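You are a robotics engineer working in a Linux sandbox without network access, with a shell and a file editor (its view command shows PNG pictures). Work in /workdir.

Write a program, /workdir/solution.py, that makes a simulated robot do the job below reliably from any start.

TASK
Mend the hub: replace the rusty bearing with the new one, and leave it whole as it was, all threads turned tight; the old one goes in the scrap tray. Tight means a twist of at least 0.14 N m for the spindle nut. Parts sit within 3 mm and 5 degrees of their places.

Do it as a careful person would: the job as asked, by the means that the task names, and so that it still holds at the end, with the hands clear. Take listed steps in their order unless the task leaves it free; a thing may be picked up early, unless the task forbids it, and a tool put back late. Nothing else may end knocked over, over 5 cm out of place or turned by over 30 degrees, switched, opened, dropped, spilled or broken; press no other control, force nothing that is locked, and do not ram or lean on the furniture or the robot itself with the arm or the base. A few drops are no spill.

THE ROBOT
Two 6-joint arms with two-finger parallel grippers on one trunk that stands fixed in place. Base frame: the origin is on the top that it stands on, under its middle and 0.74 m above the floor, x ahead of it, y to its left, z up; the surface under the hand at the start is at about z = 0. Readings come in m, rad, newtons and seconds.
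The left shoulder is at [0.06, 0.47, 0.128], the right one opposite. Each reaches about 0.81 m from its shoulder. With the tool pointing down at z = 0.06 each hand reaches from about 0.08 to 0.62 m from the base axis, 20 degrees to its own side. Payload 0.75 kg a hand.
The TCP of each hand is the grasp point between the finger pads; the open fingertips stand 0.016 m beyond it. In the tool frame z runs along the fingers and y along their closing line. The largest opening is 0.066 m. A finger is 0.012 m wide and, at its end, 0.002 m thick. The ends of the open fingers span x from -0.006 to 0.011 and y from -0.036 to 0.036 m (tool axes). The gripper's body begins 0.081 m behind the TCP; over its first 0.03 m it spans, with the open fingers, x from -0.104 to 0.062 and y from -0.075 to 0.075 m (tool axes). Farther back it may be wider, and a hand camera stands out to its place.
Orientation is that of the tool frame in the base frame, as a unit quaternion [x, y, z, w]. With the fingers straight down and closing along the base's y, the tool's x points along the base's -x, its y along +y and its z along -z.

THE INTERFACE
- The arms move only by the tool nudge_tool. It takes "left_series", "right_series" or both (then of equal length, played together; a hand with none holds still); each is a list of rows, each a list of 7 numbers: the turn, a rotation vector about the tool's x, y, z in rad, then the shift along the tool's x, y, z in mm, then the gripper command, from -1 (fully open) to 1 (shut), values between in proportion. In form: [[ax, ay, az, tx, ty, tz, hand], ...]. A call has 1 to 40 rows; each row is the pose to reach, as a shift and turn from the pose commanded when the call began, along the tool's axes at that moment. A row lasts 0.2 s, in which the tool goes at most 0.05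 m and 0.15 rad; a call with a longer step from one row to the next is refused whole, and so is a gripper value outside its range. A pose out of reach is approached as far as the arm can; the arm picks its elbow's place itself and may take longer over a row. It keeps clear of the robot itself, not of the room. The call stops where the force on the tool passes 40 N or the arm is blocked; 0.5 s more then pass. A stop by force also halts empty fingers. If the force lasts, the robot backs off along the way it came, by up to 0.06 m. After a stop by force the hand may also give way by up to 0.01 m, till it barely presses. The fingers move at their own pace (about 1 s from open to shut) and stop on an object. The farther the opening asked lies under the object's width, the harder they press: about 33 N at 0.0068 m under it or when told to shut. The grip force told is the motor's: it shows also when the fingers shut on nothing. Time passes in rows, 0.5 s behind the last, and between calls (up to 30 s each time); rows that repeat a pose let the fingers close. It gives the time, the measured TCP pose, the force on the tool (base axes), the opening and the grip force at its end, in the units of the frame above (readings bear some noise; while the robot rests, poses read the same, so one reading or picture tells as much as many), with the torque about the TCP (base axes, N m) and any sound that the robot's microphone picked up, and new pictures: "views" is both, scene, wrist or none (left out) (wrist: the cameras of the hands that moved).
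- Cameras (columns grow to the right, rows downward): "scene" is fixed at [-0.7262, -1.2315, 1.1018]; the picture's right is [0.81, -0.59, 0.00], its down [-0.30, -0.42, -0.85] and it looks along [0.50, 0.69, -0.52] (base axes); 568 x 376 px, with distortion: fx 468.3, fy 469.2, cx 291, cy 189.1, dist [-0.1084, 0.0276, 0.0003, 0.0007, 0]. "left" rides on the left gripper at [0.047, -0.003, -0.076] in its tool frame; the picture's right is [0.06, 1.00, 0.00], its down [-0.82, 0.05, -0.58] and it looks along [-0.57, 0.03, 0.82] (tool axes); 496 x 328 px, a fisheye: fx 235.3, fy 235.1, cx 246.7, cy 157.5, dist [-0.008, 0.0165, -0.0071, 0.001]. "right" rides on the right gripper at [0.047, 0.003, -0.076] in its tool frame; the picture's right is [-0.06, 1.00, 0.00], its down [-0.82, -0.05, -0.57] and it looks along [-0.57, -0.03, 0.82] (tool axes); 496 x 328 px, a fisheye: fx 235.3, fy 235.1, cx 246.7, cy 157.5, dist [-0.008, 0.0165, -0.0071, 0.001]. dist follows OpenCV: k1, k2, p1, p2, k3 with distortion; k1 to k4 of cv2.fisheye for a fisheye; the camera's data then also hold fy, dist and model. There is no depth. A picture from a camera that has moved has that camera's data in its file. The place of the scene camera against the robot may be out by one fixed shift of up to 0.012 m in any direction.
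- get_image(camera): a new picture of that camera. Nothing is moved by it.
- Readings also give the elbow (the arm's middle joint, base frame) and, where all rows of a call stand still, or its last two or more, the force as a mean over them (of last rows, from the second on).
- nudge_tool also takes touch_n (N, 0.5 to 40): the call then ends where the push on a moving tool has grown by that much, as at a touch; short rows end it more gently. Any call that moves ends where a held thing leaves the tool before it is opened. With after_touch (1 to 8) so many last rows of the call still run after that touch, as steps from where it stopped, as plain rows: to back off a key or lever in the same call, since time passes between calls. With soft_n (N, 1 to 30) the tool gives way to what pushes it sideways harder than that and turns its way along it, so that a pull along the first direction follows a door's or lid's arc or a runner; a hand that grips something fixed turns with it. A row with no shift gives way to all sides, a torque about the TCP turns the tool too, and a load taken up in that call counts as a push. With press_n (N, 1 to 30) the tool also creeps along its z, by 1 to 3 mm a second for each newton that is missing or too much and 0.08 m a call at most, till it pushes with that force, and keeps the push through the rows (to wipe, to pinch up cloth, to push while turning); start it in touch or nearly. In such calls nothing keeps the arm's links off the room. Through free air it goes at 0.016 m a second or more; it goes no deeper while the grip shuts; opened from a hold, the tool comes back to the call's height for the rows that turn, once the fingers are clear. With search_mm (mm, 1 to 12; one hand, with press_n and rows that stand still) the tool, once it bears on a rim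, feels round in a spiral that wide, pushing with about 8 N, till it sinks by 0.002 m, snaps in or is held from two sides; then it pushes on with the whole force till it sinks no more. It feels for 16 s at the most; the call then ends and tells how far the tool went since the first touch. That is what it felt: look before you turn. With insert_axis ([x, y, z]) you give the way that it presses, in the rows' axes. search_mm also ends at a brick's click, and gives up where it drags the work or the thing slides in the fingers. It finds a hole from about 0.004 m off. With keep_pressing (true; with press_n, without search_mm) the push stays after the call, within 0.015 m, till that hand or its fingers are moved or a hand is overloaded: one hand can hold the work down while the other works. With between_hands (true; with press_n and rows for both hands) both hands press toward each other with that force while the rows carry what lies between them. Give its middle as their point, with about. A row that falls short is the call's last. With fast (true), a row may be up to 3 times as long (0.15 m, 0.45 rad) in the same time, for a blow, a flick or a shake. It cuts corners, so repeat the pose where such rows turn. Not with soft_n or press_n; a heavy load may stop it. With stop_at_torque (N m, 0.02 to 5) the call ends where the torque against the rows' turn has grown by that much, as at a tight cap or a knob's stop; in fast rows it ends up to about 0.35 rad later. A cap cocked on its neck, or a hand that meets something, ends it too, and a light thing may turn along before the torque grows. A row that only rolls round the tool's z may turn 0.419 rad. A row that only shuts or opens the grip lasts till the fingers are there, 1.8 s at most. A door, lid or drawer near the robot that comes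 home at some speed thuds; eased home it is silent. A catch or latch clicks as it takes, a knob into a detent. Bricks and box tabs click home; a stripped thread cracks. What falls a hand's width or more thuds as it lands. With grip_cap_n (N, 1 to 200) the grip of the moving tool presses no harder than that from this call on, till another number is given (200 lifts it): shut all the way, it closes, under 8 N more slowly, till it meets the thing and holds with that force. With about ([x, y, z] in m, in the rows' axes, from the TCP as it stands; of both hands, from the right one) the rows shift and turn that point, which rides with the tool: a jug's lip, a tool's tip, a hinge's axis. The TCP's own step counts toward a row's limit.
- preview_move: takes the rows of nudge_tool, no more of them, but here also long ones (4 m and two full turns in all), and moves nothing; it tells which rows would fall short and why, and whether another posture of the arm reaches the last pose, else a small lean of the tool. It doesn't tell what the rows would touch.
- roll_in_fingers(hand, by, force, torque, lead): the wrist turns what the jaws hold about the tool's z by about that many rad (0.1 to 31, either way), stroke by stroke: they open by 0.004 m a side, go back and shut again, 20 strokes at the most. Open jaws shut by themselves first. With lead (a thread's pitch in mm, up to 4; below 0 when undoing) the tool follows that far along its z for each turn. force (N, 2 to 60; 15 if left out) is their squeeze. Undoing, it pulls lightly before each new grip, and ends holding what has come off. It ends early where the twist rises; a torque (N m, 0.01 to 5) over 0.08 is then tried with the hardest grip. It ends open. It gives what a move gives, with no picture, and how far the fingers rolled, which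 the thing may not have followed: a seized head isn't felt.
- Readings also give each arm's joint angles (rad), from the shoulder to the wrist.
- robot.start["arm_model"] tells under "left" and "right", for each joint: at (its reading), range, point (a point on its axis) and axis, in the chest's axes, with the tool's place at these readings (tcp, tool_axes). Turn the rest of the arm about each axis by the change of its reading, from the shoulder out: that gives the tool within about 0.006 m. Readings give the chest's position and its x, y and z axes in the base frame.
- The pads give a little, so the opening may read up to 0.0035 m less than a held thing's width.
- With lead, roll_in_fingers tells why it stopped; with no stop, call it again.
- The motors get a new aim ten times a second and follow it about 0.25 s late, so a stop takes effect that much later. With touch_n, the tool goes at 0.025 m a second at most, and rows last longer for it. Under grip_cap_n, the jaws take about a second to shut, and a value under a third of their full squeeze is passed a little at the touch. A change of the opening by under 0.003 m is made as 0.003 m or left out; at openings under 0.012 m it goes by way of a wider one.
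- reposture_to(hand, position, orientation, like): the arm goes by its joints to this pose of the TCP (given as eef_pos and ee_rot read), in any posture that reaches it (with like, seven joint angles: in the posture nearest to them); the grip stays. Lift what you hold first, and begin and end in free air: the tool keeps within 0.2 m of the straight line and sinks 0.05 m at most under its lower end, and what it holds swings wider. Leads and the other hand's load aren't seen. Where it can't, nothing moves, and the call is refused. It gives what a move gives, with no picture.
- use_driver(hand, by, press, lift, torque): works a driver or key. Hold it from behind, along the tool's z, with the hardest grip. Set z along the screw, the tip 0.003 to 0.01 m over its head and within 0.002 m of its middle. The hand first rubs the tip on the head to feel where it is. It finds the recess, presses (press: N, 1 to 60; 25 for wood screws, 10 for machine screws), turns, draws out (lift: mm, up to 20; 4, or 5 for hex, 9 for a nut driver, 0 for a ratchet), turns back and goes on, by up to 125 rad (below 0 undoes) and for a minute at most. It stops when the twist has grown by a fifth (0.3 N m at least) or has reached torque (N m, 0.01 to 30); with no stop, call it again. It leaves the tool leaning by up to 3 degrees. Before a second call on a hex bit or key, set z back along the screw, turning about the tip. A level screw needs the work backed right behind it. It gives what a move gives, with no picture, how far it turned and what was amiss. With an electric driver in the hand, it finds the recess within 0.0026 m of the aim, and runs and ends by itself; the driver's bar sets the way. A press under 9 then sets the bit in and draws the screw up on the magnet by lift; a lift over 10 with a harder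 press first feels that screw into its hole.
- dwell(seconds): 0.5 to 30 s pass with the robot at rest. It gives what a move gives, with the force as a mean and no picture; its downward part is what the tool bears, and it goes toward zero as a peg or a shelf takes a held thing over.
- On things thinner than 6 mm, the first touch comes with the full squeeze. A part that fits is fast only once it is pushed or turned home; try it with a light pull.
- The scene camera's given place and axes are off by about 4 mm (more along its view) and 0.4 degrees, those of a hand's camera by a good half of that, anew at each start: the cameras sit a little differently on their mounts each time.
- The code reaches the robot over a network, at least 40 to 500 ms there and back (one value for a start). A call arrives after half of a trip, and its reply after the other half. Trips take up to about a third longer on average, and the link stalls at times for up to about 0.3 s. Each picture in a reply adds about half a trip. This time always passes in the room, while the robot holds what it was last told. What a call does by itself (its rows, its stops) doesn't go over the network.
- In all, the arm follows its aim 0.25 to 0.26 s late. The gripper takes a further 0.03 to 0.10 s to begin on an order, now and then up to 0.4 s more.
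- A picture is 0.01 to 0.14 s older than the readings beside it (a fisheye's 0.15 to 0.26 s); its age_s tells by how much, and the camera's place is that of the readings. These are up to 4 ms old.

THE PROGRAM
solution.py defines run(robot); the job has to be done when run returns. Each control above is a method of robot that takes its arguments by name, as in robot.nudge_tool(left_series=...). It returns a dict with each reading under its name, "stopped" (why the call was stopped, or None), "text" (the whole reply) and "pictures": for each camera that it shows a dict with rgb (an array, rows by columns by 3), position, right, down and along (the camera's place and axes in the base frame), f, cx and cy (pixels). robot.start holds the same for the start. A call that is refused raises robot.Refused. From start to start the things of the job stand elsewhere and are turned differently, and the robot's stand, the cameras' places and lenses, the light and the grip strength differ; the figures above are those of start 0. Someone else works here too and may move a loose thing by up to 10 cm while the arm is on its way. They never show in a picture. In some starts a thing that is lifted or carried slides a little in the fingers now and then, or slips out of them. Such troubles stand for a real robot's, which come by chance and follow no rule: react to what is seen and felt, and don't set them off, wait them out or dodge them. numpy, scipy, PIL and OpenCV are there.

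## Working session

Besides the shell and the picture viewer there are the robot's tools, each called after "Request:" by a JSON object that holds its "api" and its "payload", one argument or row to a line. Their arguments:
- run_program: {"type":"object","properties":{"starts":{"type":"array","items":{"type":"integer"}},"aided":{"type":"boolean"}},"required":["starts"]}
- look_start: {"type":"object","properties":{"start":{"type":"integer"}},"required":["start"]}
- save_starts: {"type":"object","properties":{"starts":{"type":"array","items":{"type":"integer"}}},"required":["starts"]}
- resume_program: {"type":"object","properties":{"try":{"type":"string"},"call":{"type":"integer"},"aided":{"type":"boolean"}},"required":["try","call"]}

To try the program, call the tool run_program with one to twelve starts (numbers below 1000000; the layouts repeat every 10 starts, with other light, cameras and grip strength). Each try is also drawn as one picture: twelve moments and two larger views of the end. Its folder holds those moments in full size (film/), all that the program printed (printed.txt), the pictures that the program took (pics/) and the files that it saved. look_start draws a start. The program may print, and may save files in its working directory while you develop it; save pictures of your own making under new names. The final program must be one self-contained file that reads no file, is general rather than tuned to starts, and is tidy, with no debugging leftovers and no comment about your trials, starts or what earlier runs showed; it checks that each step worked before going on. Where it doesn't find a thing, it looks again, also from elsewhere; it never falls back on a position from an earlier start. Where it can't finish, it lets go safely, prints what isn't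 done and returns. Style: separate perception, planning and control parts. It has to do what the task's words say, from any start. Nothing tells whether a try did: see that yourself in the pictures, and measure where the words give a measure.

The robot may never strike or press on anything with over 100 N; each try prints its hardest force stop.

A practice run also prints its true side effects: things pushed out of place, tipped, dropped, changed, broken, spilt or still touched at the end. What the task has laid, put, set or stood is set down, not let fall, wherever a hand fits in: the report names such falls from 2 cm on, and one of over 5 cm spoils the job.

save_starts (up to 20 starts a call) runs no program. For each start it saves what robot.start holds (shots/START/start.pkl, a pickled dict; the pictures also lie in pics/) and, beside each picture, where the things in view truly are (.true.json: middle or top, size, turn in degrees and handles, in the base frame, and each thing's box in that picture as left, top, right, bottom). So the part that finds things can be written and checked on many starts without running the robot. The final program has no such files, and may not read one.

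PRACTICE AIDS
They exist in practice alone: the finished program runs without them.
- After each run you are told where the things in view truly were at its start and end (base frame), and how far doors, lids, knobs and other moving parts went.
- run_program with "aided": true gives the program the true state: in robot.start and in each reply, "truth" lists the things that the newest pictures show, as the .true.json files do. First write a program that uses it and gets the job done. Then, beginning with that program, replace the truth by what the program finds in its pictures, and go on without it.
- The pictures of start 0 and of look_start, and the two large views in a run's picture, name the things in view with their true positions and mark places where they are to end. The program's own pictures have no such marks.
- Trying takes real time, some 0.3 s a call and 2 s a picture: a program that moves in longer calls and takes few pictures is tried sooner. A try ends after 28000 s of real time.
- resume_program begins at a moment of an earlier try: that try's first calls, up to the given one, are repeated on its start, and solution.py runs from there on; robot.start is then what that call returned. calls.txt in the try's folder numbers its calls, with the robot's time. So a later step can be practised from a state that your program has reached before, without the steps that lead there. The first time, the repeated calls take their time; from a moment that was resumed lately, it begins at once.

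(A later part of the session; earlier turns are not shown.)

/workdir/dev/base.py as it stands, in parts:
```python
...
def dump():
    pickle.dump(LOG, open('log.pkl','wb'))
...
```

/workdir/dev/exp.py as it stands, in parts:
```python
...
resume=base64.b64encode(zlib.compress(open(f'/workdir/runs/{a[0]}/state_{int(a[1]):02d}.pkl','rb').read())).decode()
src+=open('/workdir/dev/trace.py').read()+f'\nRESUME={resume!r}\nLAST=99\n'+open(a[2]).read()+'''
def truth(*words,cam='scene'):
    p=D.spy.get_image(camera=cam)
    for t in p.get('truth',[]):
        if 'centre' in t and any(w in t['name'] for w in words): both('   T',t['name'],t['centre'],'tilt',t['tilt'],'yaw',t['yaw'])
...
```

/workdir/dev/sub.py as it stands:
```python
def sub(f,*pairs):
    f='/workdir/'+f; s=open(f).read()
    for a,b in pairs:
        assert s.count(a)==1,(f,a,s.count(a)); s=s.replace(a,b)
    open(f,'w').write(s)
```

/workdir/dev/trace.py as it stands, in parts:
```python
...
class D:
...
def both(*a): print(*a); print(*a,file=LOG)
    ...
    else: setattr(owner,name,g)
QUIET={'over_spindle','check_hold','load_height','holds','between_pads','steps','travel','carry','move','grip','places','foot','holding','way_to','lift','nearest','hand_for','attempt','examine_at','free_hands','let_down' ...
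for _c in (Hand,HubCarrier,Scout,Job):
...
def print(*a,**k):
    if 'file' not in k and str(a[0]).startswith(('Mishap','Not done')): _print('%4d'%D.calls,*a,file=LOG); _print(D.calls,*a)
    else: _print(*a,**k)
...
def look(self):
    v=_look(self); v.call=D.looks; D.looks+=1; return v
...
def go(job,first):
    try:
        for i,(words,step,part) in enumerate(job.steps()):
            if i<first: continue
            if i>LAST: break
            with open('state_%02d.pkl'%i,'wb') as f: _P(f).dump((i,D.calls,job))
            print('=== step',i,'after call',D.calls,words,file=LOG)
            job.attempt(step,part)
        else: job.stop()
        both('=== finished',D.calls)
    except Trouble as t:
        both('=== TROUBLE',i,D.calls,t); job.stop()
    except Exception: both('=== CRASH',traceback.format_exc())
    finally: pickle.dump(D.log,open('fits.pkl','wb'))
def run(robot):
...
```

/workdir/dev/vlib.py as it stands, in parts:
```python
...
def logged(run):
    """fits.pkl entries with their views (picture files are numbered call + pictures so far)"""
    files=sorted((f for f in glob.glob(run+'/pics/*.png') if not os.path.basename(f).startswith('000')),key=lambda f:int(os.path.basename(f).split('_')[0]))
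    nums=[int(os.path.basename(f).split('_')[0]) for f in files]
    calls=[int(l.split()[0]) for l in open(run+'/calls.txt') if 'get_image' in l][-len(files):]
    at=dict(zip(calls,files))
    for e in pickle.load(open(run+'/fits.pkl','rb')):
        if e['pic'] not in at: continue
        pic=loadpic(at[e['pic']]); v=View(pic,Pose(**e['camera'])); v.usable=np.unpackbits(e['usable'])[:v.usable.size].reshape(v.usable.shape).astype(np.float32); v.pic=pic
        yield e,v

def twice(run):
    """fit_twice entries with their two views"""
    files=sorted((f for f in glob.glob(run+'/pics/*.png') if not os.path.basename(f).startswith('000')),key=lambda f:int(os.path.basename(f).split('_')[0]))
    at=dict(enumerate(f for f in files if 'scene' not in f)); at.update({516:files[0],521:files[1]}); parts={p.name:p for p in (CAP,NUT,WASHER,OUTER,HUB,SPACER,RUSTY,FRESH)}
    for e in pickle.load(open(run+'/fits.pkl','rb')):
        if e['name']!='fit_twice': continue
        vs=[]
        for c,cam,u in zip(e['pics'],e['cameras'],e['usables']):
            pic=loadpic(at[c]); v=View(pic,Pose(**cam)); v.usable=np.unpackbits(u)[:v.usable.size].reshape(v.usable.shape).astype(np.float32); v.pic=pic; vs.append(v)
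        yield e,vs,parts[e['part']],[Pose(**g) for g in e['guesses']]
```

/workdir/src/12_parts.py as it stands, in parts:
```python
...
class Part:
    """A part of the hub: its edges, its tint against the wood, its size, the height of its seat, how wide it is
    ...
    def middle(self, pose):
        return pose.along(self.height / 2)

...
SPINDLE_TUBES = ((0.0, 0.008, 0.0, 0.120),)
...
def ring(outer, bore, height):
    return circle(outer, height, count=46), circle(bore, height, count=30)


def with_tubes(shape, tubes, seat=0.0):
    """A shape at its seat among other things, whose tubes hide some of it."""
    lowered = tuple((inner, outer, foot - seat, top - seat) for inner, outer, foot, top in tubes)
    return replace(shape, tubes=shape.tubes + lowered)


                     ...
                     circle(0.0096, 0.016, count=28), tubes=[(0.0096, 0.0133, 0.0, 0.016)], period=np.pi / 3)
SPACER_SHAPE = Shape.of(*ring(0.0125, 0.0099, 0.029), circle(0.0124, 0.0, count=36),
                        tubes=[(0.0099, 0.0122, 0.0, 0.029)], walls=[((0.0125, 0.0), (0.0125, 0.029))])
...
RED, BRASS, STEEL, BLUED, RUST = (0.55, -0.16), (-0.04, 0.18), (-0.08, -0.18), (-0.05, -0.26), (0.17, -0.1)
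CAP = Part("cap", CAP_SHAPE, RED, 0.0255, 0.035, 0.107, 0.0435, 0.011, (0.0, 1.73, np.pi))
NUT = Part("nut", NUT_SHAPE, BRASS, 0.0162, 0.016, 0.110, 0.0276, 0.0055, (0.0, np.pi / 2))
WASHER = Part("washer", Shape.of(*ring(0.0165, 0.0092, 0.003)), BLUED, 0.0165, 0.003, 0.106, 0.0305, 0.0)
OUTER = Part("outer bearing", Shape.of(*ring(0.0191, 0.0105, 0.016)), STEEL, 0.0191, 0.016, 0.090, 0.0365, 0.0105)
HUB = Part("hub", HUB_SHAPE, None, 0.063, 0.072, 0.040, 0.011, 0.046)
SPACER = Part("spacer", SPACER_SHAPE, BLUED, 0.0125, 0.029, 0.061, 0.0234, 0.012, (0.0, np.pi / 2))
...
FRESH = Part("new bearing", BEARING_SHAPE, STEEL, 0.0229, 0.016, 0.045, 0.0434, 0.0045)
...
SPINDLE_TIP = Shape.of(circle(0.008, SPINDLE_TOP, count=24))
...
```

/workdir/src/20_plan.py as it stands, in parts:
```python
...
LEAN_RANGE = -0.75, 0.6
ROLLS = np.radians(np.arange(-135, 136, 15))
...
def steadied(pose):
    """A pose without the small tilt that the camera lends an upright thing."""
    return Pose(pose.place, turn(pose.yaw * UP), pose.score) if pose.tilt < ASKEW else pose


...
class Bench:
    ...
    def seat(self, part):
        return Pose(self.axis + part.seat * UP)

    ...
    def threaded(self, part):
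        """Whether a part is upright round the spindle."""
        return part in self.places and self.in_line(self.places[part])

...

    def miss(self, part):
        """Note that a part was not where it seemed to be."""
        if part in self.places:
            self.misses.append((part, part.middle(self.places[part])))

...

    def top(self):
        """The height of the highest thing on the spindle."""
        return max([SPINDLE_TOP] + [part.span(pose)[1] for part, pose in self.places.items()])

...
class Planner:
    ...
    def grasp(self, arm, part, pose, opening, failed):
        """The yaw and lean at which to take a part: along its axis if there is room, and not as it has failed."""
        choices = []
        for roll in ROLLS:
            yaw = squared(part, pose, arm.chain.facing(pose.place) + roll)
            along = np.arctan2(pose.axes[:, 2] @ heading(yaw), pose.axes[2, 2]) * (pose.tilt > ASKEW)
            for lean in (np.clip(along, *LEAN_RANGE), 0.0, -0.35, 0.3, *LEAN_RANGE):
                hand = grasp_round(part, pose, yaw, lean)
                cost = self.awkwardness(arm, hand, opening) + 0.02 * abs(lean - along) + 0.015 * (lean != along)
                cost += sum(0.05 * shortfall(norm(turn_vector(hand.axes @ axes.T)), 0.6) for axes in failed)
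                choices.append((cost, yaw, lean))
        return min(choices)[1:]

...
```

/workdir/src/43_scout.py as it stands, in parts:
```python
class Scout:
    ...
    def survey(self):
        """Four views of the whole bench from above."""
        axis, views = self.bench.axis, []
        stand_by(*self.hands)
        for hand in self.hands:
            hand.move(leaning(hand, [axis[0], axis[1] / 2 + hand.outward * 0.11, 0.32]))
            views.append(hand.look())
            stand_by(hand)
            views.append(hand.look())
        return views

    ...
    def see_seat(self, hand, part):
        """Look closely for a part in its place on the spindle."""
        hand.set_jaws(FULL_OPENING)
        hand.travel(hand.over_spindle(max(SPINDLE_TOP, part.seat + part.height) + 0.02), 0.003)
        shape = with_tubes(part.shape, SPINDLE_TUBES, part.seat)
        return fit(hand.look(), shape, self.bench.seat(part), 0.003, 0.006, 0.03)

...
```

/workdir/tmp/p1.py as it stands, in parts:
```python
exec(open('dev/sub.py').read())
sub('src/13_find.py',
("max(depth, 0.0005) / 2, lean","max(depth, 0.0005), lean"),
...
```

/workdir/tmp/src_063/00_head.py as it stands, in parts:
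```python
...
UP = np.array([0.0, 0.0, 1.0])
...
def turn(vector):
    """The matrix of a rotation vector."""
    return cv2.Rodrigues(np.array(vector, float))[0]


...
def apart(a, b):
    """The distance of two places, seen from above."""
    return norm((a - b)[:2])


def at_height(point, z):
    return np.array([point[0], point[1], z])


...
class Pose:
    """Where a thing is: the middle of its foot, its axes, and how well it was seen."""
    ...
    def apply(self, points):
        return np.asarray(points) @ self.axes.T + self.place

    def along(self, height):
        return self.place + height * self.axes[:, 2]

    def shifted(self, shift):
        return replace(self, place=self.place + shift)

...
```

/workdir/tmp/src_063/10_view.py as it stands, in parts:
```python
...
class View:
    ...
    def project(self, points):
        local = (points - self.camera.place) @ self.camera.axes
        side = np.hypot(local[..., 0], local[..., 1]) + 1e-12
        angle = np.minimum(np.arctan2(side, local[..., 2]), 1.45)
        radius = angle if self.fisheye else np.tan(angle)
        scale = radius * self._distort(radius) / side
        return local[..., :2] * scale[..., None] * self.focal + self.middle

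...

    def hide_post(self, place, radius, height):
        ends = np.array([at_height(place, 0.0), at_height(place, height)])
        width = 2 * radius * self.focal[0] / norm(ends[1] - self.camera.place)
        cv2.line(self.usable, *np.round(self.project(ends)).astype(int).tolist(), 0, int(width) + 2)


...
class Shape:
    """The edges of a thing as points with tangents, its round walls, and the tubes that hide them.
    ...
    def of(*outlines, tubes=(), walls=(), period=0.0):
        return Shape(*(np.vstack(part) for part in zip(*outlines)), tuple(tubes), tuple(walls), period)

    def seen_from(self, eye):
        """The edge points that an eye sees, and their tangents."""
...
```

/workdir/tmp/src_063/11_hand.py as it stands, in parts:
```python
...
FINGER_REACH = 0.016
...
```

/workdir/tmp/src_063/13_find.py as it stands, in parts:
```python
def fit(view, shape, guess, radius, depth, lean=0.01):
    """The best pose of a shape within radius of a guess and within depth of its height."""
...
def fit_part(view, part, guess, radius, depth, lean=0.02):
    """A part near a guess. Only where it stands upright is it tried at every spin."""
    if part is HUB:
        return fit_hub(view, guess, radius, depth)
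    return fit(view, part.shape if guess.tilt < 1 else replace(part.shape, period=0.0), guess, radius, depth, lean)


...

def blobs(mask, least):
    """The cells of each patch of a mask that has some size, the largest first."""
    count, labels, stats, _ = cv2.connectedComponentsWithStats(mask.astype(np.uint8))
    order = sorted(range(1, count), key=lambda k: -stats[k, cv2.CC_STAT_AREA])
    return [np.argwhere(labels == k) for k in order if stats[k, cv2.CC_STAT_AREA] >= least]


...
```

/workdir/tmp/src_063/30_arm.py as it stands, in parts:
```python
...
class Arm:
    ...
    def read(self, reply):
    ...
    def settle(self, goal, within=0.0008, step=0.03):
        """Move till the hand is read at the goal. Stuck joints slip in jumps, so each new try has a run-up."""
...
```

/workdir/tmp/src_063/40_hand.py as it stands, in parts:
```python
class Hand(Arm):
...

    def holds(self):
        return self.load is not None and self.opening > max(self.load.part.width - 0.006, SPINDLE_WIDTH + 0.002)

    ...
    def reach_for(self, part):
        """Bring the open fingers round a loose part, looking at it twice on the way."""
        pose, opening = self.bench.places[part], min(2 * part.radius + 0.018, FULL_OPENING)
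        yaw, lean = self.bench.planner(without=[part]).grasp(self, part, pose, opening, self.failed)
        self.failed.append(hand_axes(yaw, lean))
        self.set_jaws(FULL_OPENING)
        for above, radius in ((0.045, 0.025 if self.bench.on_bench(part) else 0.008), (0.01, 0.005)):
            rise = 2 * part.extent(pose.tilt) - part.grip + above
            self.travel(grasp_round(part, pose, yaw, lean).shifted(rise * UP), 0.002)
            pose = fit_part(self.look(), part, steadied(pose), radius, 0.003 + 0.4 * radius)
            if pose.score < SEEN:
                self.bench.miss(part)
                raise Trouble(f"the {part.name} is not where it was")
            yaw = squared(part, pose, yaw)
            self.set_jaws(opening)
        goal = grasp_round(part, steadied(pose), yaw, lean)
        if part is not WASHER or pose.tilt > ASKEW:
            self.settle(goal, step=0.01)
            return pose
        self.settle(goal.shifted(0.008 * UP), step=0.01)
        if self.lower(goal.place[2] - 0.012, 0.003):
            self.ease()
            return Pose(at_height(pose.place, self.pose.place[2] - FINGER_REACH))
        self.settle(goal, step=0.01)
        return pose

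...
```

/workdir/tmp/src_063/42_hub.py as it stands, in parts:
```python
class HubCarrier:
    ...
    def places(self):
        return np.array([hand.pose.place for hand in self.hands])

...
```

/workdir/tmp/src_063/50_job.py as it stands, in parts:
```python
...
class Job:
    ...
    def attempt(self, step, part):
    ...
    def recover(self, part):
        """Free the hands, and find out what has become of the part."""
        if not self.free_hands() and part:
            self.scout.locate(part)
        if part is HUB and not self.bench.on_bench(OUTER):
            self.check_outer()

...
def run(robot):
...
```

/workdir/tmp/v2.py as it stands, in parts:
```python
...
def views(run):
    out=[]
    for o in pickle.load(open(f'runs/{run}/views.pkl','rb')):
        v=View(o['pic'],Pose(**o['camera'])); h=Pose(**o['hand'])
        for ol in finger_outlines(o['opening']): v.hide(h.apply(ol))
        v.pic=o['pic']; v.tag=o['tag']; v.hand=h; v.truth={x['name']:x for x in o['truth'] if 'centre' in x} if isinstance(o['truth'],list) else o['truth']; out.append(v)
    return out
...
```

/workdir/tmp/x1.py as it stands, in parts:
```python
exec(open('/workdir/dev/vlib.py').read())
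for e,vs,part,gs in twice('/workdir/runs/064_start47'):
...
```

View /workdir/tmp/m.png

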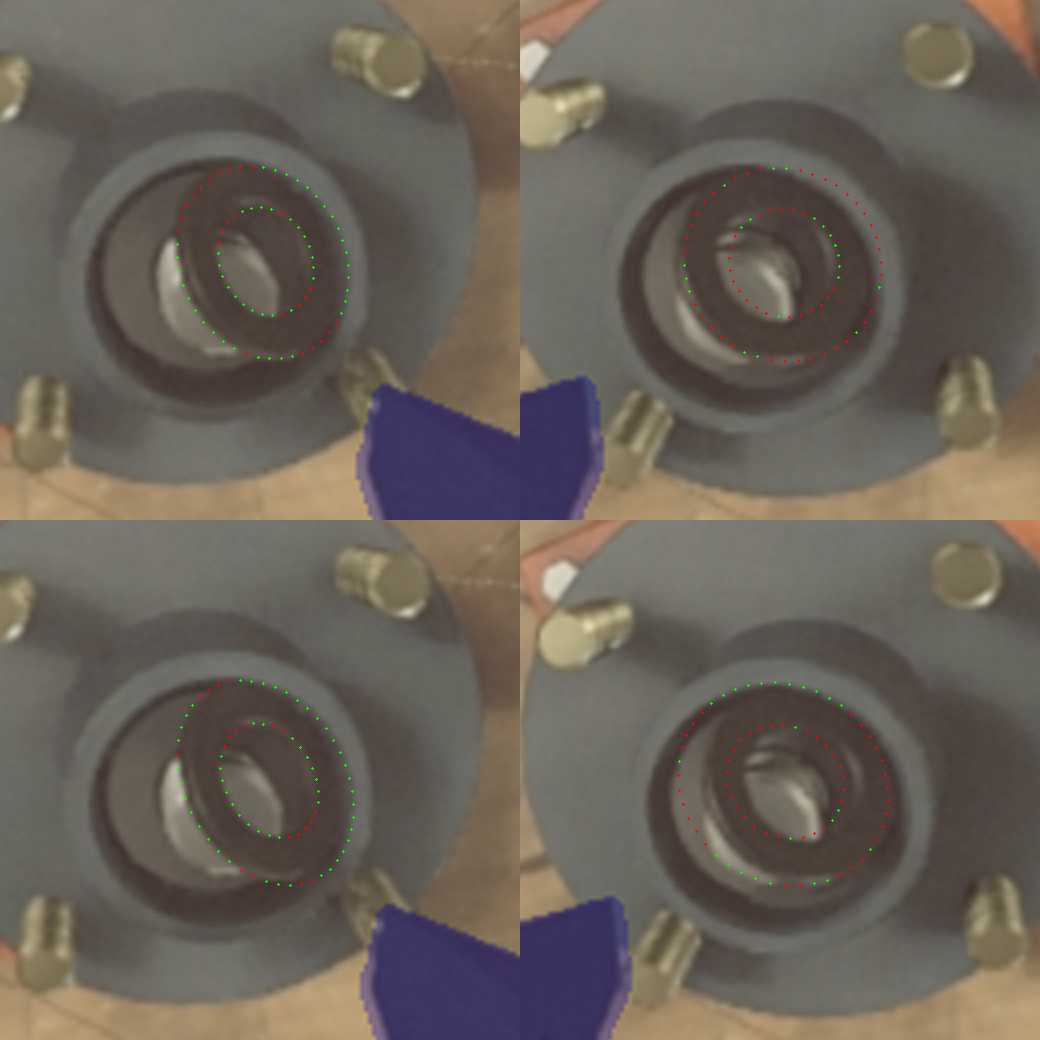

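```bash
cd /workdir && python3 - <<'EOF'
import sys; sys.path.insert(0,'dev')
from sub import sub
sub('dev/vlib.py',(" at.update({516:files[0],521:files[1]});",""))
sub('src/20_plan.py',
("""            for lean in (np.clip(along, *LEAN_RANGE), 0.0, -0.35, 0.3, *LEAN_RANGE):
""","""            for lean in (0.0,) if atop else (np.clip(along, *LEAN_RANGE), 0.0, -0.35, 0.3, *LEAN_RANGE):
"""),
("""        choices = []
        for roll in ROLLS:
            yaw = squared""","""        choices, atop = [], part.middle(pose)[2] > OUTER.seat + OUTER.height
        for roll in ROLLS:
            yaw = squared"""),
("""    def top(self):
""","""    def clear_of_rim(self, hand):
        \"\"\"A hand's pose, raised a little if its fingertips would close on the hub's barrel.\"\"\"
        hub, tips = self.places.get(HUB), hand.along(FINGER_REACH)
        rise = hub.place[2] + HUB.height + 0.0015 - tips[2] if hub and apart(tips, hub.place) < 0.03 else 0.0
        return hand.shifted(rise * UP) if 0.0 < rise < 0.012 else hand

    def top(self):
"""))
sub('src/40_hand.py',
("""            self.settle(goal, step=0.01)
            return pose
""","""            self.settle(self.bench.clear_of_rim(goal), step=0.01)
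            return pose
"""))
EOF
cat > tmp/e1.py <<'EOF'
def exp(job):
    hand=job.near; hand.load=None; job.bench.places[WASHER]=job.bench.seat(WASHER); job.bench.lost={}
    job.recover(WASHER)
    job.attempt(partial(job.mount,WASHER),WASHER)
    truth('washer')
    pickle.dump(D.log,open('fits.pkl','wb'))
EOF
python3 dev/exp.py 063_start47 17 tmp/e1.py
```

```text
(no output)
```

Request:
{"api": "resume_program", "payload": {
  "try": "063_start47",
  "call": 536,
  "aided": true
}}

```text
start 47: the program ran to its end; ended at 2691 s after 1065 calls; force stops 0; side effects: none; picture: runs/065_start47/film.png
truly, at the start (base frame, m): new bearing middle [0.247, -0.062, 0.008], turned 151.0 degrees; four-stud hub middle [0.14, 0.05, 0.076], turned -90.0 degrees; red grease cap middle [0.14, 0.05, 0.125], turned -90.0 degrees; scrap tray top [0.178, 0.32, 0.004], turned -70.0 degrees; scrap tray middle [0.178, 0.32, 0.014], turned -70.0 degrees; hub leaflet middle [0.427, 0.148, 0.133], turned -85.0 degrees
truly, at the end (base frame, m): four-stud hub middle [0.141, 0.051, 0.076], turned -99.0 degrees; small outer bearing middle [0.14, 0.05, 0.098], turned -99.0 degrees; spindle washer middle [0.237, 0.169, 0.016], turned 106.0 degrees; spindle nut middle [0.05, 0.171, 0.008], turned 73.0 degrees; red grease cap middle [0.14, 0.182, 0.018], turned 49.0 degrees; rusty bearing middle [0.181, 0.325, 0.012], turned -79.0 degrees; scrap tray middle [0.178, 0.32, 0.014], turned -70.0 degrees; hub leaflet middle [0.427, 0.148, 0.133], turned -85.0 degrees
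643 Mishap: the fingers do not find the washer.
779 Mishap: the fingers do not find the washer.
918 Mishap: the washer is not where it was.
1010 Mishap: the fingers do not find the washer.
1148 Mishap: the fingers do not find the washer.
1288 Mishap: the fingers do not find the washer.
1423 Mishap: the fingers do not find the washer.
1574 Mishap: the fingers do not find the washer.
=== CRASH Traceback (most recent call last):
  File "solution.py", line 2286, in run
    try: exp(job)
         ~~~^^^^^
  File "solution.py", line 2272, in exp
    job.attempt(partial(job.mount,WASHER),WASHER)
    ~~~~~~~~~~~^^^^^^^^^^^^^^^^^^^^^^^^^^^^^^^^^^
  File "solution.py", line 2012, in attempt
    raise Trouble("no more tries")
<run_path>.Trouble: no more tries
```

```bash
cd /workdir && grep -v "\. settle\| \.\. " runs/065_start47/trace.txt | cut -c1-170 | tail -70
```

```text
1422     < reach_seat P([139.8  50.6 106. ] tilt 0.0 yaw 0 s0.00)
1423     . jaws n1  l [140.2  47.3 122.8] off[-1.2 -0.2 -0.5] F[  1. -10.   5.] Tz0.00 w0.0179
1423 Mishap: the fingers do not find the washer.
1423  > recover washer
1425   . jaws n1  l [140.1  47.2 122.9] off[-0.1 -0.1  0.1] F[-1.  5. -1.] Tz-0.03 w0.0239
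1427   > locate washer
1427    > examine washer (P([139.8  50.6 106. ] tilt 0.0 yaw 0 s0.00) P([139.5  50.6 109. ] til 0.01 0.005
1437     ~ fit_twice pic 1437 P([135.1  49.7 118.5] tilt 11.4 yaw 127 s0.53) 
1437    < examine P([135.1  49.7 118.5] tilt 11.4 yaw 127 s0.53)
1437    > see_seat left washer
1442     ~ fit pic 1442 P([137.9  51.9 106.8] tilt 0.1 yaw 0 s0.41) uter bearing d[-2.1  1.9 16.8] t0 y-99.0
1442    < see_seat P([137.9  51.9 106.8] tilt 0.1 yaw 0 s0.41)
1442    > survey
1452    < survey (   )
1452    ~ find_upright pic 1452 P([108.  -77.7   0. ] tilt 0.0 yaw 0 s0.39) 
1452    > find_changes (   ) washer arr
1452    < find_changes ([240.0, 165.0, 0.0] [150.0, 380.0, 0.0] [165.0, 110.0, 0.0] [135.0, 110.0, 0.0])
1452    > examine washer (P([240. 165.   0.] tilt 0.0 yaw 0 s0.00)) 0.02 0.012
1462     ~ fit_twice pic 1462 P([238.6 168.5   0. ] tilt 0.1 yaw 0 s0.12) indle washer d[  1.6  -0.5 -14.5] t90 y106.0
1462    < examine P([238.6 168.5   0. ] tilt 0.1 yaw 0 s0.12)
1462    > examine washer (P([150. 380.   0.] tilt 0.0 yaw 0 s0.00)) 0.02 0.012
1472     ~ fit_twice pic 1472 P([151.6 373.4  -0.1] tilt 0.0 yaw -0 s-0.65) 
1472    < examine P([151.6 373.4  -0.1] tilt 0.0 yaw -0 s-0.65)
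1472    > examine washer (P([165. 110.   0.] tilt 0.0 yaw 0 s0.00)) 0.02 0.012
1482     ~ fit_twice pic 1482 P([145.2 103.6   1.2] tilt 0.2 yaw 0 s-0.38) 
1482    < examine P([145.2 103.6   1.2] tilt 0.2 yaw 0 s-0.38)
1482    > examine washer (P([135. 110.   0.] tilt 0.0 yaw 0 s0.00)) 0.02 0.012
1492     ~ fit_twice pic 1492 P([121.6  92.5   0.1] tilt 0.0 yaw 0 s-0.26) 
1492    < examine P([121.6  92.5   0.1] tilt 0.0 yaw 0 s-0.26)
1492    > examine washer (P([108.  -77.7   0. ] tilt 0.0 yaw 0 s0.00)) 0.02 0.012
1504     ~ fit_twice pic 1504 P([125.2 -79.4   0. ] tilt 0.1 yaw -0 s-0.00) 
1504    < examine P([125.2 -79.4   0. ] tilt 0.1 yaw -0 s-0.00)
1504    > examine washer (P([202.1 408.4   0. ] tilt 0.0 yaw 0 s0.00)) 0.02 0.012
1514    > examine washer (P([197.3 104.4   0. ] tilt 0.0 yaw 0 s0.00)) 0.02 0.012
1524     ~ fit_twice pic 1524 P([194.1 103.3   0.2] tilt 0.0 yaw 0 s-0.37) 
1524    < examine P([194.1 103.3   0.2] tilt 0.0 yaw 0 s-0.37)
1524    > examine washer (P([140.5  96.6  72. ] tilt 0.0 yaw 0 s0.00)) 0.02 0.012
1534     ~ fit_twice pic 1534 P([125.7  97.7  75.7] tilt 0.4 yaw 0 s0.14) 
1534    < examine P([125.7  97.7  75.7] tilt 0.4 yaw 0 s0.14)
1534    > examine washer (P([93.8 51.3 72. ] tilt 0.0 yaw 0 s0.00)) 0.02 0.012
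1544     ~ fit_twice pic 1544 P([95.1 63.3 72.5] tilt 0.0 yaw -0 s0.07) 
1544    < examine P([95.1 63.3 72.5] tilt 0.0 yaw -0 s0.07)
1544    > examine washer (P([139.1   4.7  72. ] tilt 0.0 yaw 0 s0.00)) 0.02 0.012
1554     ~ fit_twice pic 1554 P([115.5   6.   73.1] tilt 0.1 yaw 0 s0.16) 
1554    < examine P([115.5   6.   73.1] tilt 0.1 yaw 0 s0.16)
1554    > examine washer (P([185.8  50.   72. ] tilt 0.0 yaw 0 s0.00)) 0.02 0.012
1564     ~ fit_twice pic 1564 P([187.9  40.1  74.1] tilt 0.1 yaw 0 s0.12) 
1564    < examine P([187.9  40.1  74.1] tilt 0.1 yaw 0 s0.12)
1564  > mount washer
1564   > fetch washer
1564    > take washer
1564     > reach_for washer
1564      > grasp left washer P([135.1  49.7 118.5] tilt 11.4 yaw 127 s0.53) 0.051 (arr arr arr)
1564      < grasp (-0.9376 0)
1569      ~ fit pic 1569 P([136.4  53.4 117.8] tilt 11.3 yaw 127 s0.67) 
1571      ~ fit pic 1571 P([136.3  54.5 116.5] tilt 11.3 yaw 127 s0.41) 
1573     < reach_for P([136.3  54.5 116.5] tilt 11.3 yaw 127 s0.41)
1574     . jaws n1  l [138.   52.1 131.6] off[ 0.2 -0.5 -0.6] F[1. 1. 8.] Tz0.01 w0.0175
1574 Mishap: the fingers do not find the washer.
=== CRASH Traceback (most recent call last):
  File "solution.py", line 2286, in run
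    try: exp(job)
         ~~~^^^^^
  File "solution.py", line 2272, in exp
    job.attempt(partial(job.mount,WASHER),WASHER)
    ~~~~~~~~~~~^^^^^^^^^^^^^^^^^^^^^^^^^^^^^^^^^^
  File "solution.py", line 2012, in attempt
    raise Trouble("no more tries")
<run_path>.Trouble: no more tries
```

```bash
cd /workdir && n=$(grep -n "Mishap" runs/065_start47/trace.txt | head -1 | cut -d: -f1); sed -n 1,${n}p runs/065_start47/trace.txt | grep -n "" | sed -n '1,200p' | cut -d: -f2- | grep -v "examine\|survey\|find_" | cut -c1-170 | tail -75
```

```text
 509  > recover washer
 512   > locate washer
 516     . settle n1  l [132.8  30.1 191.3] off[0.3 0.3 0.3] F[ 1. -4. -2.] Tz-0.01 w0.0655
 521     . settle n1  l [147.4  72.4 190.9] off[ 0.4  1.  -0.1] F[-4. 13. -6.] Tz0.01 w0.0655
 522     ~ fit_twice pic 522 P([137.2  57.8 114.1] tilt 35.3 yaw 129 s0.51) indle washer d[ 1.2 -0.2 -2.4] t47 y-89.0
 522    > see_seat left washer
 526     . settle n1  l [138.6  47.8 159. ] off[-1.7 -0.3 -1. ] F[ 0. -0. -6.] Tz-0.04 w0.0655
 527     ~ fit pic 527 P([140.9  49.9 106.7] tilt 0.1 yaw 0 s0.38) uter bearing d[ 0.9 -0.1 16.7] t0 y-99.0 | indle washer d[ 4.9 -8.1 -9.8] t47 y-89.0
 527    < see_seat P([140.9  49.9 106.7] tilt 0.1 yaw 0 s0.38)
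 549     . settle n1  l [151.2 119.7 110.4] off[ 0.6 -0.6  1.4] F[-1. -2.  6.] Tz-0.02 w0.0655
 554     . settle n1  l [189.6  98.7 111.1] off[ 0.2 -0.9  2.1] F[ 0. -1.  5.] Tz0.04 w0.0655
 555     ~ fit_twice pic 555 P([195.  104.   -0.1] tilt 0.0 yaw 0 s-0.32) 
 559     . settle n1  l [112.6 110.7 110.2] off[-0.4 -0.5  1.2] F[ 0. -1.  6.] Tz-0.02 w0.0655
 564     . settle n1  l [158.  108.2 111.3] off[ 1.  -0.5  2.3] F[-0. -1.  5.] Tz0.05 w0.0655
 565     ~ fit_twice pic 565 P([121.8  92.9  -0.5] tilt 0.1 yaw 0 s-0.27) 
 571     . settle n1  r [ 90.9 -87.2  45.6] off[1.  3.6 1.6] F[1. 3. 5.] Tz-0.07 w0.0658
 576     . settle n1  r [124.7 -61.4  42.5] off[ 0.2  2.2 -1.5] F[1. 3. 6.] Tz0.01 w0.0658
 577     ~ fit_twice pic 577 P([126.7 -79.7  -1.1] tilt 0.3 yaw 0 s-0.09) 
 583     . settle n1  l [239.  314.6  69.5] off[1.6 0.1 0.5] F[-0. -1.  7.] Tz0.00 w0.0655
 588     . settle n1  l [250.  271.7  72.8] off[ 0.3 -0.5  3.8] F[ 1. -2.  6.] Tz0.01 w0.0655
 589     ~ fit_twice pic 589 P([250.4 290.1  -0. ] tilt 0.0 yaw -0 s-0.09) 
 593     . settle n1  l [119.1  97.2 118.3] off[ 0.6 -0.5  2.3] F[ 1. -2.  6.] Tz-0.02 w0.0655
 598     . settle n1  l [162.5  96.9 119. ] off[0.1 1.4 3. ] F[ 0. -2.  6.] Tz0.01 w0.0655
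 599     ~ fit_twice pic 599 P([125.   93.7  69.7] tilt 0.3 yaw -0 s0.07) 
 603     . settle n1  l [100.7  30.7 116.3] off[-0.5  0.1  0.3] F[-0. -2.  5.] Tz0.01 w0.0655
 608     . settle n1  l [ 86.6  72.5 116.7] off[0.2 0.5 0.7] F[ 1. -2.  6.] Tz0.00 w0.0655
 609     ~ fit_twice pic 609 P([96.4 65.6 72.2] tilt 0.0 yaw 0 s0.08) 
 613     . settle n1  l [122.   17.3 116.5] off[ 0.8 -0.   0.5] F[ 1. -4.  6.] Tz-0.03 w0.0655
 618     . settle n1  l [156.3  -8.  116.5] off[-0.8  0.1  0.5] F[ 1. -3.  5.] Tz-0.06 w0.0655
 619     ~ fit_twice pic 619 P([156.8   8.3  71.7] tilt 0.1 yaw 0 s0.16) 
 623     . settle n1  l [184.7  70.4 116.4] off[-0.4 -1.5  0.4] F[ 1. -3.  6.] Tz0.01 w0.0655
 628     . settle n1  l [187.   27.7 117.2] off[ 0.6 -0.2  1.2] F[ 0. -3.  6.] Tz0.03 w0.0655
 629     ~ fit_twice pic 629 P([187.8  39.9  74. ] tilt 0.1 yaw -0 s0.10) 
 629  > mount washer
 629   > fetch washer
 629    > take washer
 629     > reach_seat washer
 636      . settle n4  l [140.1  48.3 134.9] off[-0.   0.6  1. ] F[-0. -2.  6.] Tz0.03 w0.0356
 637        .. l [139.9  48.8 130.8] off[-0.2  1.1 -0.1] F[-0. -2.  5.] Tz0.04 w0.0355
 638        .. l [140.   48.8 128.3] off[-0.1  1.1  0.4] F[-0. -3.  7.] Tz-0.03 w0.0355
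 639        .. l [141.   49.2 124.3] off[ 0.9  1.5 -0.6] F[ 0. -3.  6.] Tz0.02 w0.0355
 640        .. l [141.2  48.3 123.4] off[1.1 0.6 1.5] F[ 0. -3.  8.] Tz0.00 w0.0352
 641        .. l [141.3  48.  122.9] off[1.2 0.3 4. ] F[  1. -10.  18.] Tz-0.06 w0.0349
 641      . lower n5 True l [141.3  48.  122.9] off[1.2 0.3 4. ] F[  1. -10.  18.] Tz-0.06 w0.0349
 642     < reach_seat P([139.8  50.6 106. ] tilt 0.0 yaw 0 s0.00)
 643     . jaws n1  l [139.1  47.3 122.9] off[-2.2 -0.7  0. ] F[  0. -10.   3.] Tz0.09 w0.0204
 643 Mishap: the fingers do not find the washer.
```

```bash
cd /workdir
python3 - <<'EOF'
import sys; sys.path.insert(0,'dev')
from sub import sub
sub('src/10_view.py',
("""    def hide_post(self, place, radius, height):""","""    def hide_edges(self, shape, pose):
        \"\"\"Leave out the edges of a known thing, so that they are not taken for those of another.\"\"\"
        points, tangents = shape.seen_from((self.camera.place - pose.place) @ pose.axes)
        ends = self.project(pose.apply(points[:, None] + [[-0.0014], [0.0014]] * tangents[:, None]))
        cv2.polylines(self.usable, np.round(8 * ends).astype(np.int32), False, 0, 2, shift=3)

    def hide_post(self, place, radius, height):"""))
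sub('src/13_find.py',
("""def blobs(mask, least):""","""def hide_stack(view, axis, places):
    \"\"\"Leave the edges of the spindle's tip and of the parts known to be round it out of a view.\"\"\"
    outlines, tubes = [(SPINDLE_TIP.points, SPINDLE_TIP.tangents)], list(SPINDLE_TUBES)
    for part, pose in places.items():
        outlines.append((pose.apply(part.shape.points) - axis, part.shape.tangents @ pose.axes.T))
        tubes += [(inner, outer, foot + part.seat, top + part.seat) for inner, outer, foot, top in part.shape.tubes]
    stack = Shape.of(*outlines, tubes=tubes)
    view.hide_edges(stack, fit(view, stack, Pose(axis), 0.004, 0.003, 0.02))


def blobs(mask, least):"""))
EOF
cat > tmp/x2.py <<'EOF'
exec(open('/workdir/dev/vlib.py').read())
import copy
from multiprocessing import Pool
ORDER=[FRESH,SPACER,HUB,OUTER,WASHER,NUT,CAP]
def one(run):
    out=[]
    for e,v in logged(run):
        if e['name']!='fit' or len(e['args'])<5 or e['args'][2:]!=[0.003,0.006,0.03]: continue
        g=Pose(**e['args'][1]); part=[p for p in ORDER if abs(p.seat-g.place[2])<1e-4 and p is not HUB][0]; axis=at_height(g.place,0)
        i=ORDER.index(part); row=[]
        for sought,known in ((part,ORDER[:i]),(ORDER[i+1] if part not in(SPACER,CAP) else None,ORDER[:i+1])):
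            if sought is None: row+=[np.nan,np.nan]; continue
            sh=with_tubes(sought.shape,SPINDLE_TUBES,sought.seat); seat=Pose(axis+sought.seat*UP)
            a=fit(v,sh,seat,.003,.006,.03); w=copy.copy(v); w.usable=v.usable.copy()
            known=[p for p in known if not(HUB in known and p in(FRESH,SPACER))]
            hide_stack(w,axis,{p:Pose(axis+p.seat*UP,turn(np.pi/4*UP)) for p in known})
            b=fit(w,sh,seat,.003,.006,.03); row+=[a.score,b.score]
        out.append((part.name,run[-10:],e['pic'],*row))
    return out
runs=[r for r in sorted(glob.glob('/workdir/runs/058_*')+glob.glob('/workdir/runs/063_*')) if os.path.exists(r+'/fits.pkl')]
with Pool(os.cpu_count()) as p: res=sum(p.map(one,runs),[])
pickle.dump(res,open('/workdir/tmp/x2.pkl','wb'))
for part in ORDER:
    r=[x for x in res if x[0]==part.name]
    if not r: continue
    print(part.name)
    for k,l in enumerate(('true  old','true  new','next old','next new')): print('  ',l,' '.join('%2.0f'%(100*x[3+k]) for x in r))
EOF
nproc; time python3 tmp/x2.py
```

```text
2
new bearing
   true  old 56 46 50 47 49 49 42 51 48 47 42 44 54 50 44 50 50 50 48 53
   true  new 56 46 50 47 49 49 42 51 48 47 42 44 54 50 44 50 50 51 48 53
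   next old 41 32 38 37 40 40 37 32 37 36 37 36 46 37 31 40 45 45 38 38
   next new 30 28 25 27 32 30 25 28 30 28 26 30 34 32 27 36 32 34 29 30
spacer
   true  old 48 47 43 40 43 51 45 49 44 35 45 47 42 39 53 46 50 51 46 46 42
   true  new 42 48 40 41 43 45 43 49 38 31 44 43 43 39 42 48 49 46 48 41 43
   next old nan nan nan nan nan nan nan nan nan nan nan nan nan nan nan nan nan nan nan nan nan
   next new nan nan nan nan nan nan nan nan nan nan nan nan nan nan nan nan nan nan nan nan nan
outer bearing
   true  old 67 29 74 76 51 80 78 80 27 77 63 34 51 80 80 68 31 81 78 78 78 80 66 65
   true  new 68 21 74 76 36 82 79 82 19 79 65 30 53 81 81 70 29 82 78 79 79 82 68 66
   next old 42 27 43 39 26 37 42 40 27 41 39 31 40 40 36 39 30 41 42 38 40 42 37 39
   next new 28 20 12 20 27 24 16 11 20 22 37 31 15 26 21 30 30 23 19 18 21 14 23 31
washer
   true  old 62 58 58 54 52 57 53 60 49 53 61 57 66 50 59 65 35 34 34 30 35 34 33 54 58 54 50
   true  new 70 65 62 58 59 58 57 66 56 64 66 62 74 54 66 70 30 31 46 40 16 16 20 62 61 63 58
   next old 29 29 33 33 30 27 30 33 27 27 27 31 28 28 33 28 23 23 21 28 19 20 24 32 25 24 22
   next new 13 14  7  8 14 11 11 11 20 12 10  8 14 11 15 16 15 12 27 26 14 13 14 10 21 14 14
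nut
   true  old 64 57 55 51 56 55 54 58 60 60 57 55 65 54 58 58 59 63 60
   true  new 49 47 51 44 31 33 34 44 38 42 36 48 55 36 48 44 48 41 45
   next old 43 33 33 35 37 34 36 37 37 42 36 35 44 37 39 31 37 39 41
   next new  7 13 11  7  7  9 12  8 11 10  9  9  9  7 13  6 12 21  8
cap
   true  old 71 64 66 66 66 66 74 67 63 69 75 65 69 66 70 72 66 63 68
   true  new 25 29 33 22 23 29 28 37 25 31 35 23 24 27 28 32 28 23 32
   next old nan nan nan nan nan nan nan nan nan nan nan nan nan nan nan nan nan nan nan
   next new nan nan nan nan nan nan nan nan nan nan nan nan nan nan nan nan nan nan nan
real	0m43.091s
user	1m17.187s
sys	0m0.964s
```

```bash
cd /workdir && python3 - <<'EOF'
import sys; sys.path.insert(0,'dev')
from sub import sub
sub('src/20_plan.py',
("""    def miss(self, part):""","""    def lookalikes(self, part):
        \"\"\"The parts round the spindle whose edges may be taken for those of a grey ring.\"\"\"
        return {other: pose for other, pose in self.places.items()
                if other is not part and self.threaded(other) and other.seat + other.height > part.seat - 0.005}

    def miss(self, part):"""))
sub('src/40_hand.py',
("""    def holds(self):""","""    def look_for(self, part):
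        view = self.look()
        if part in (WASHER, OUTER, SPACER) and apart(self.pose.place, self.bench.axis) < 0.06:
            hide_stack(view, self.bench.axis, self.bench.lookalikes(part))
        return view

    def holds(self):"""),
("pose = fit_part(self.look(), part, steadied(pose)","pose = fit_part(self.look_for(part), part, steadied(pose)"))
sub('src/43_scout.py',
("            views.append(hand.look())\n        if not views","            views.append(hand.look_for(part))\n        if not views"),
("return fit(hand.look(), shape, self.bench.seat(part)","return fit(hand.look_for(part), shape, self.bench.seat(part)"))
sub('src/12_parts.py',
("""WASHER = Part("washer", Shape.of(*ring(0.0165, 0.0092, 0.003)), BLUED, 0.0165, 0.003, 0.106, 0.0305, 0.0)""",
"""WASHER = Part("washer", WASHER_SHAPE, BLUED, 0.0165, 0.003, 0.106, 0.0305, 0.0, (0.0, np.pi / 2))"""),
("SPACER_SHAPE = ","WASHER_SHAPE = Shape.of(*ring(0.0165, 0.0092, 0.003))\nSPACER_SHAPE = "))
sub('dev/exp.py',("    except Exception: both('=== CRASH',traceback.format_exc())\n","    except Exception: both('=== CRASH',traceback.format_exc()[-300:])\n    pickle.dump(D.log,open('fits.pkl','wb'))\n"))
sub('dev/trace.py',("QUIET={'over_spindle',","QUIET={'look_for','over_spindle',"))
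EOF
cat > tmp/e1.py <<'EOF'
TRIES=3
def exp(job):
    hand=job.near; hand.load=None; job.bench.places[WASHER]=job.bench.seat(WASHER); job.bench.lost={}
    job.recover(WASHER)
    job.attempt(partial(job.mount,WASHER),WASHER)
    truth('washer')
EOF
python3 dev/exp.py 063_start47 17 tmp/e1.py
```

```text
(no output)
```

Request:
{"api": "resume_program", "payload": {
  "try": "063_start47",
  "call": 536,
  "aided": true
}}

```text
start 47: the program ran to its end; ended at 1257 s after 177 calls; force stops 0; side effects: none; picture: runs/066_start47/film.png
truly, at the start (base frame, m): new bearing middle [0.247, -0.062, 0.008], turned 151.0 degrees; four-stud hub middle [0.14, 0.05, 0.076], turned -90.0 degrees; red grease cap middle [0.14, 0.05, 0.125], turned -90.0 degrees; scrap tray top [0.178, 0.32, 0.004], turned -70.0 degrees; scrap tray middle [0.178, 0.32, 0.014], turned -70.0 degrees; hub leaflet middle [0.427, 0.148, 0.133], turned -85.0 degrees
truly, at the end (base frame, m): four-stud hub middle [0.141, 0.051, 0.076], turned -100.0 degrees; small outer bearing middle [0.14, 0.05, 0.098], turned -100.0 degrees; spindle washer middle [0.14, 0.05, 0.108], turned 0.0 degrees; spindle nut middle [0.05, 0.171, 0.008], turned 73.0 degrees; red grease cap middle [0.14, 0.182, 0.018], turned 49.0 degrees; rusty bearing middle [0.181, 0.325, 0.012], turned -79.0 degrees; hub leaflet middle [0.427, 0.148, 0.133], turned -85.0 degrees; scrap tray middle [0.178, 0.32, 0.014], turned -70.0 degrees
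   T spindle washer [0.14, 0.05, 0.108] tilt 0 yaw 0.0
```

```bash
cd /workdir; grep  "~\|W \|Mishap\|jaws\|grasp\|!!" runs/066_start47/trace.txt | cut -c1-170 | tail -50
```

```text
 517     ~ fit pic 517 P([140.1  50.8   0.2] tilt 0.1 yaw 2 s0.53) 
 522     ~ fit pic 522 P([140.1  50.6  -0.1] tilt 0.1 yaw 0 s0.47) 
 522     ~ fit_twice pic 522 P([136.1  56.3 117.5] tilt 45.7 yaw 124 s0.46) indle washer d[ 0.1 -1.7  1. ] t47 y-89.0
 527     ~ fit pic 527 P([141.   51.    0.4] tilt 0.3 yaw -1 s0.44) 
 527     ~ fit pic 527 P([141.9  50.8 105.5] tilt 0.0 yaw -0 s0.32) uter bearing d[ 1.9  0.8 15.5] t0 y-99.0 | indle washer d[  5.9  -7.2 -11. ] t47 y-89.0
 537    ~ find_upright pic 537 P([108.  -77.8   0. ] tilt 0.0 yaw 0 s0.38) 
 547     ~ fit_twice pic 547 P([159.  128.6  15.2] tilt 89.8 yaw -23 s0.07) 
 557     ~ fit_twice pic 557 P([144.7 398.7  15. ] tilt 89.9 yaw 148 s0.13) 
 567     ~ fit_twice pic 567 P([116.4 317.4  15. ] tilt 88.5 yaw 25 s0.31) 
 579     ~ fit_twice pic 579 P([122.3 -94.7  15. ] tilt 88.6 yaw -74 s0.26) 
 586     ~ fit pic 586 P([141.1  50.9   0.2] tilt 0.2 yaw 0 s0.40) 
 591     ~ fit pic 591 P([140.6  51.1   0.1] tilt 0.2 yaw 1 s0.44) 
 591     ~ fit_twice pic 591 P([119.7  99.6  87.5] tilt 89.9 yaw -46 s0.30) 
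 596     ~ fit pic 596 P([140.5  50.2   0.3] tilt 0.4 yaw 3 s0.47) 
 601     ~ fit pic 601 P([139.7  50.6   0.5] tilt 0.3 yaw -3 s0.37) 
 601     ~ fit_twice pic 601 P([100.4  30.9  87.2] tilt 89.9 yaw 107 s0.29) 
 611     ~ fit pic 611 P([140.3  51.1   0.3] tilt 0.1 yaw 2 s0.39) 
 611     ~ fit_twice pic 611 P([156.3   7.4  87.4] tilt 90.0 yaw -118 s0.19) 
 616     ~ fit pic 616 P([140.3  50.7   0.3] tilt 0.1 yaw -0 s0.45) 
 621     ~ fit pic 621 P([140.6  50.1   0.2] tilt 0.2 yaw 2 s0.42) 
 621     ~ fit_twice pic 621 P([165.9  55.2  87.5] tilt 89.6 yaw -168 s0.33) 
 621      > grasp left washer P([136.1  56.3 117.5] tilt 45.7 yaw 124 s0.46) 0.051 ()
 621      < grasp (-0.9778 0)
 626      ~ fit pic 626 P([141.3  51.1  -0.1] tilt 0.3 yaw -1 s0.50) 
 626      ~ fit pic 626 P([135.6  56.5 117.9] tilt 45.6 yaw 123 s0.46) indle washer d[-0.4 -1.5  1.4] t47 y-89.0
 628      ~ fit pic 628 P([140.7  51.    0. ] tilt 0.3 yaw -1 s0.43) 
 628      ~ fit pic 628 P([135.6  56.4 117.8] tilt 45.6 yaw 123 s0.40) indle washer d[-0.4 -1.6  1.3] t47 y-89.0
 631     . jaws n1  l [136.5  55.2 129.5] off[-0.3  0.  -1.9] F[ 0. -2.  8.] Tz0.01 w0.0317
 637       W spindle washer [0.135, 0.058, 0.147] tilt 47 yaw -88.0 was [0.136, 0.058, 0.118] -89.0
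 637       ~ fit_held pic 637 P([135.5  56.2 146.3] tilt 45.7 yaw 120 s0.59) indle washer d[ 0.5 -1.8  0.8] t47 y-88.0
 647       . jaws n1  l [243.7 162.1  21.5] off[-0.5 -0.3 -0.1] F[-1. -1.  1.] Tz-0.07 w0.0478
 648      > grasp left washer P([241.2 169.6   8.9] tilt 0.0 yaw 104 s0.00) 0.051 ()
 648      < grasp (-3.122 0)
 654      W spindle washer [0.242, 0.169, 0.002] tilt 0 yaw -97.0 was [0.135, 0.058, 0.147] -88.0
 654      ~ fit pic 654 P([242.5 168.3   1.3] tilt 0.0 yaw 104 s0.92) indle washer d[ 0.5 -0.7  0.8] t0 y-97.0
 656      ~ fit pic 656 P([242.6 168.4   0.7] tilt 0.2 yaw 104 s0.87) indle washer d[ 0.6 -0.6  0.2] t0 y-97.0
 663     . jaws n1  l [241.3 167.5  16.9] off[ 0.2 -0.4  0.3] F[-2.  2.  0.] Tz-0.06 w0.0313
 665       W spindle washer [0.241, 0.169, 0.018] tilt 0 yaw -97.0 was [0.242, 0.169, 0.002] -97.0
 665       ~ fit_held pic 665 P([241.7 168.4  17.1] tilt 0.5 yaw -0 s0.85) indle washer d[ 0.7 -0.6  0.6] t0 y-97.0
 671      W spindle washer [0.138, 0.053, 0.136] tilt 11 yaw 3.0 was [0.241, 0.169, 0.018] -97.0
 671      ~ fit_held pic 671 P([137.9  53.9 135.4] tilt 11.5 yaw 99 s0.71) indle washer d[-0.1  0.9  0.9] t11 y3.0
 682     . jaws n1  l [140.3  52.  124.4] off[0.6 0.  0.5] F[ 0. -1. -2.] Tz-0.03 w0.0338
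 685     W spindle washer [0.14, 0.05, 0.108] tilt 0 yaw 0.0 was [0.138, 0.053, 0.136] 3.0
 685     ~ fit pic 685 P([140.9  51.8   0.1] tilt 0.6 yaw 2 s0.47) 
 685     ~ fit pic 685 P([140.2  50.5 105. ] tilt 0.1 yaw -0 s0.64) uter bearing d[ 0.2  0.5 15. ] t0 y-100.0 | indle washer d[ 0.2  0.5 -1.5] t0 y0.0
```

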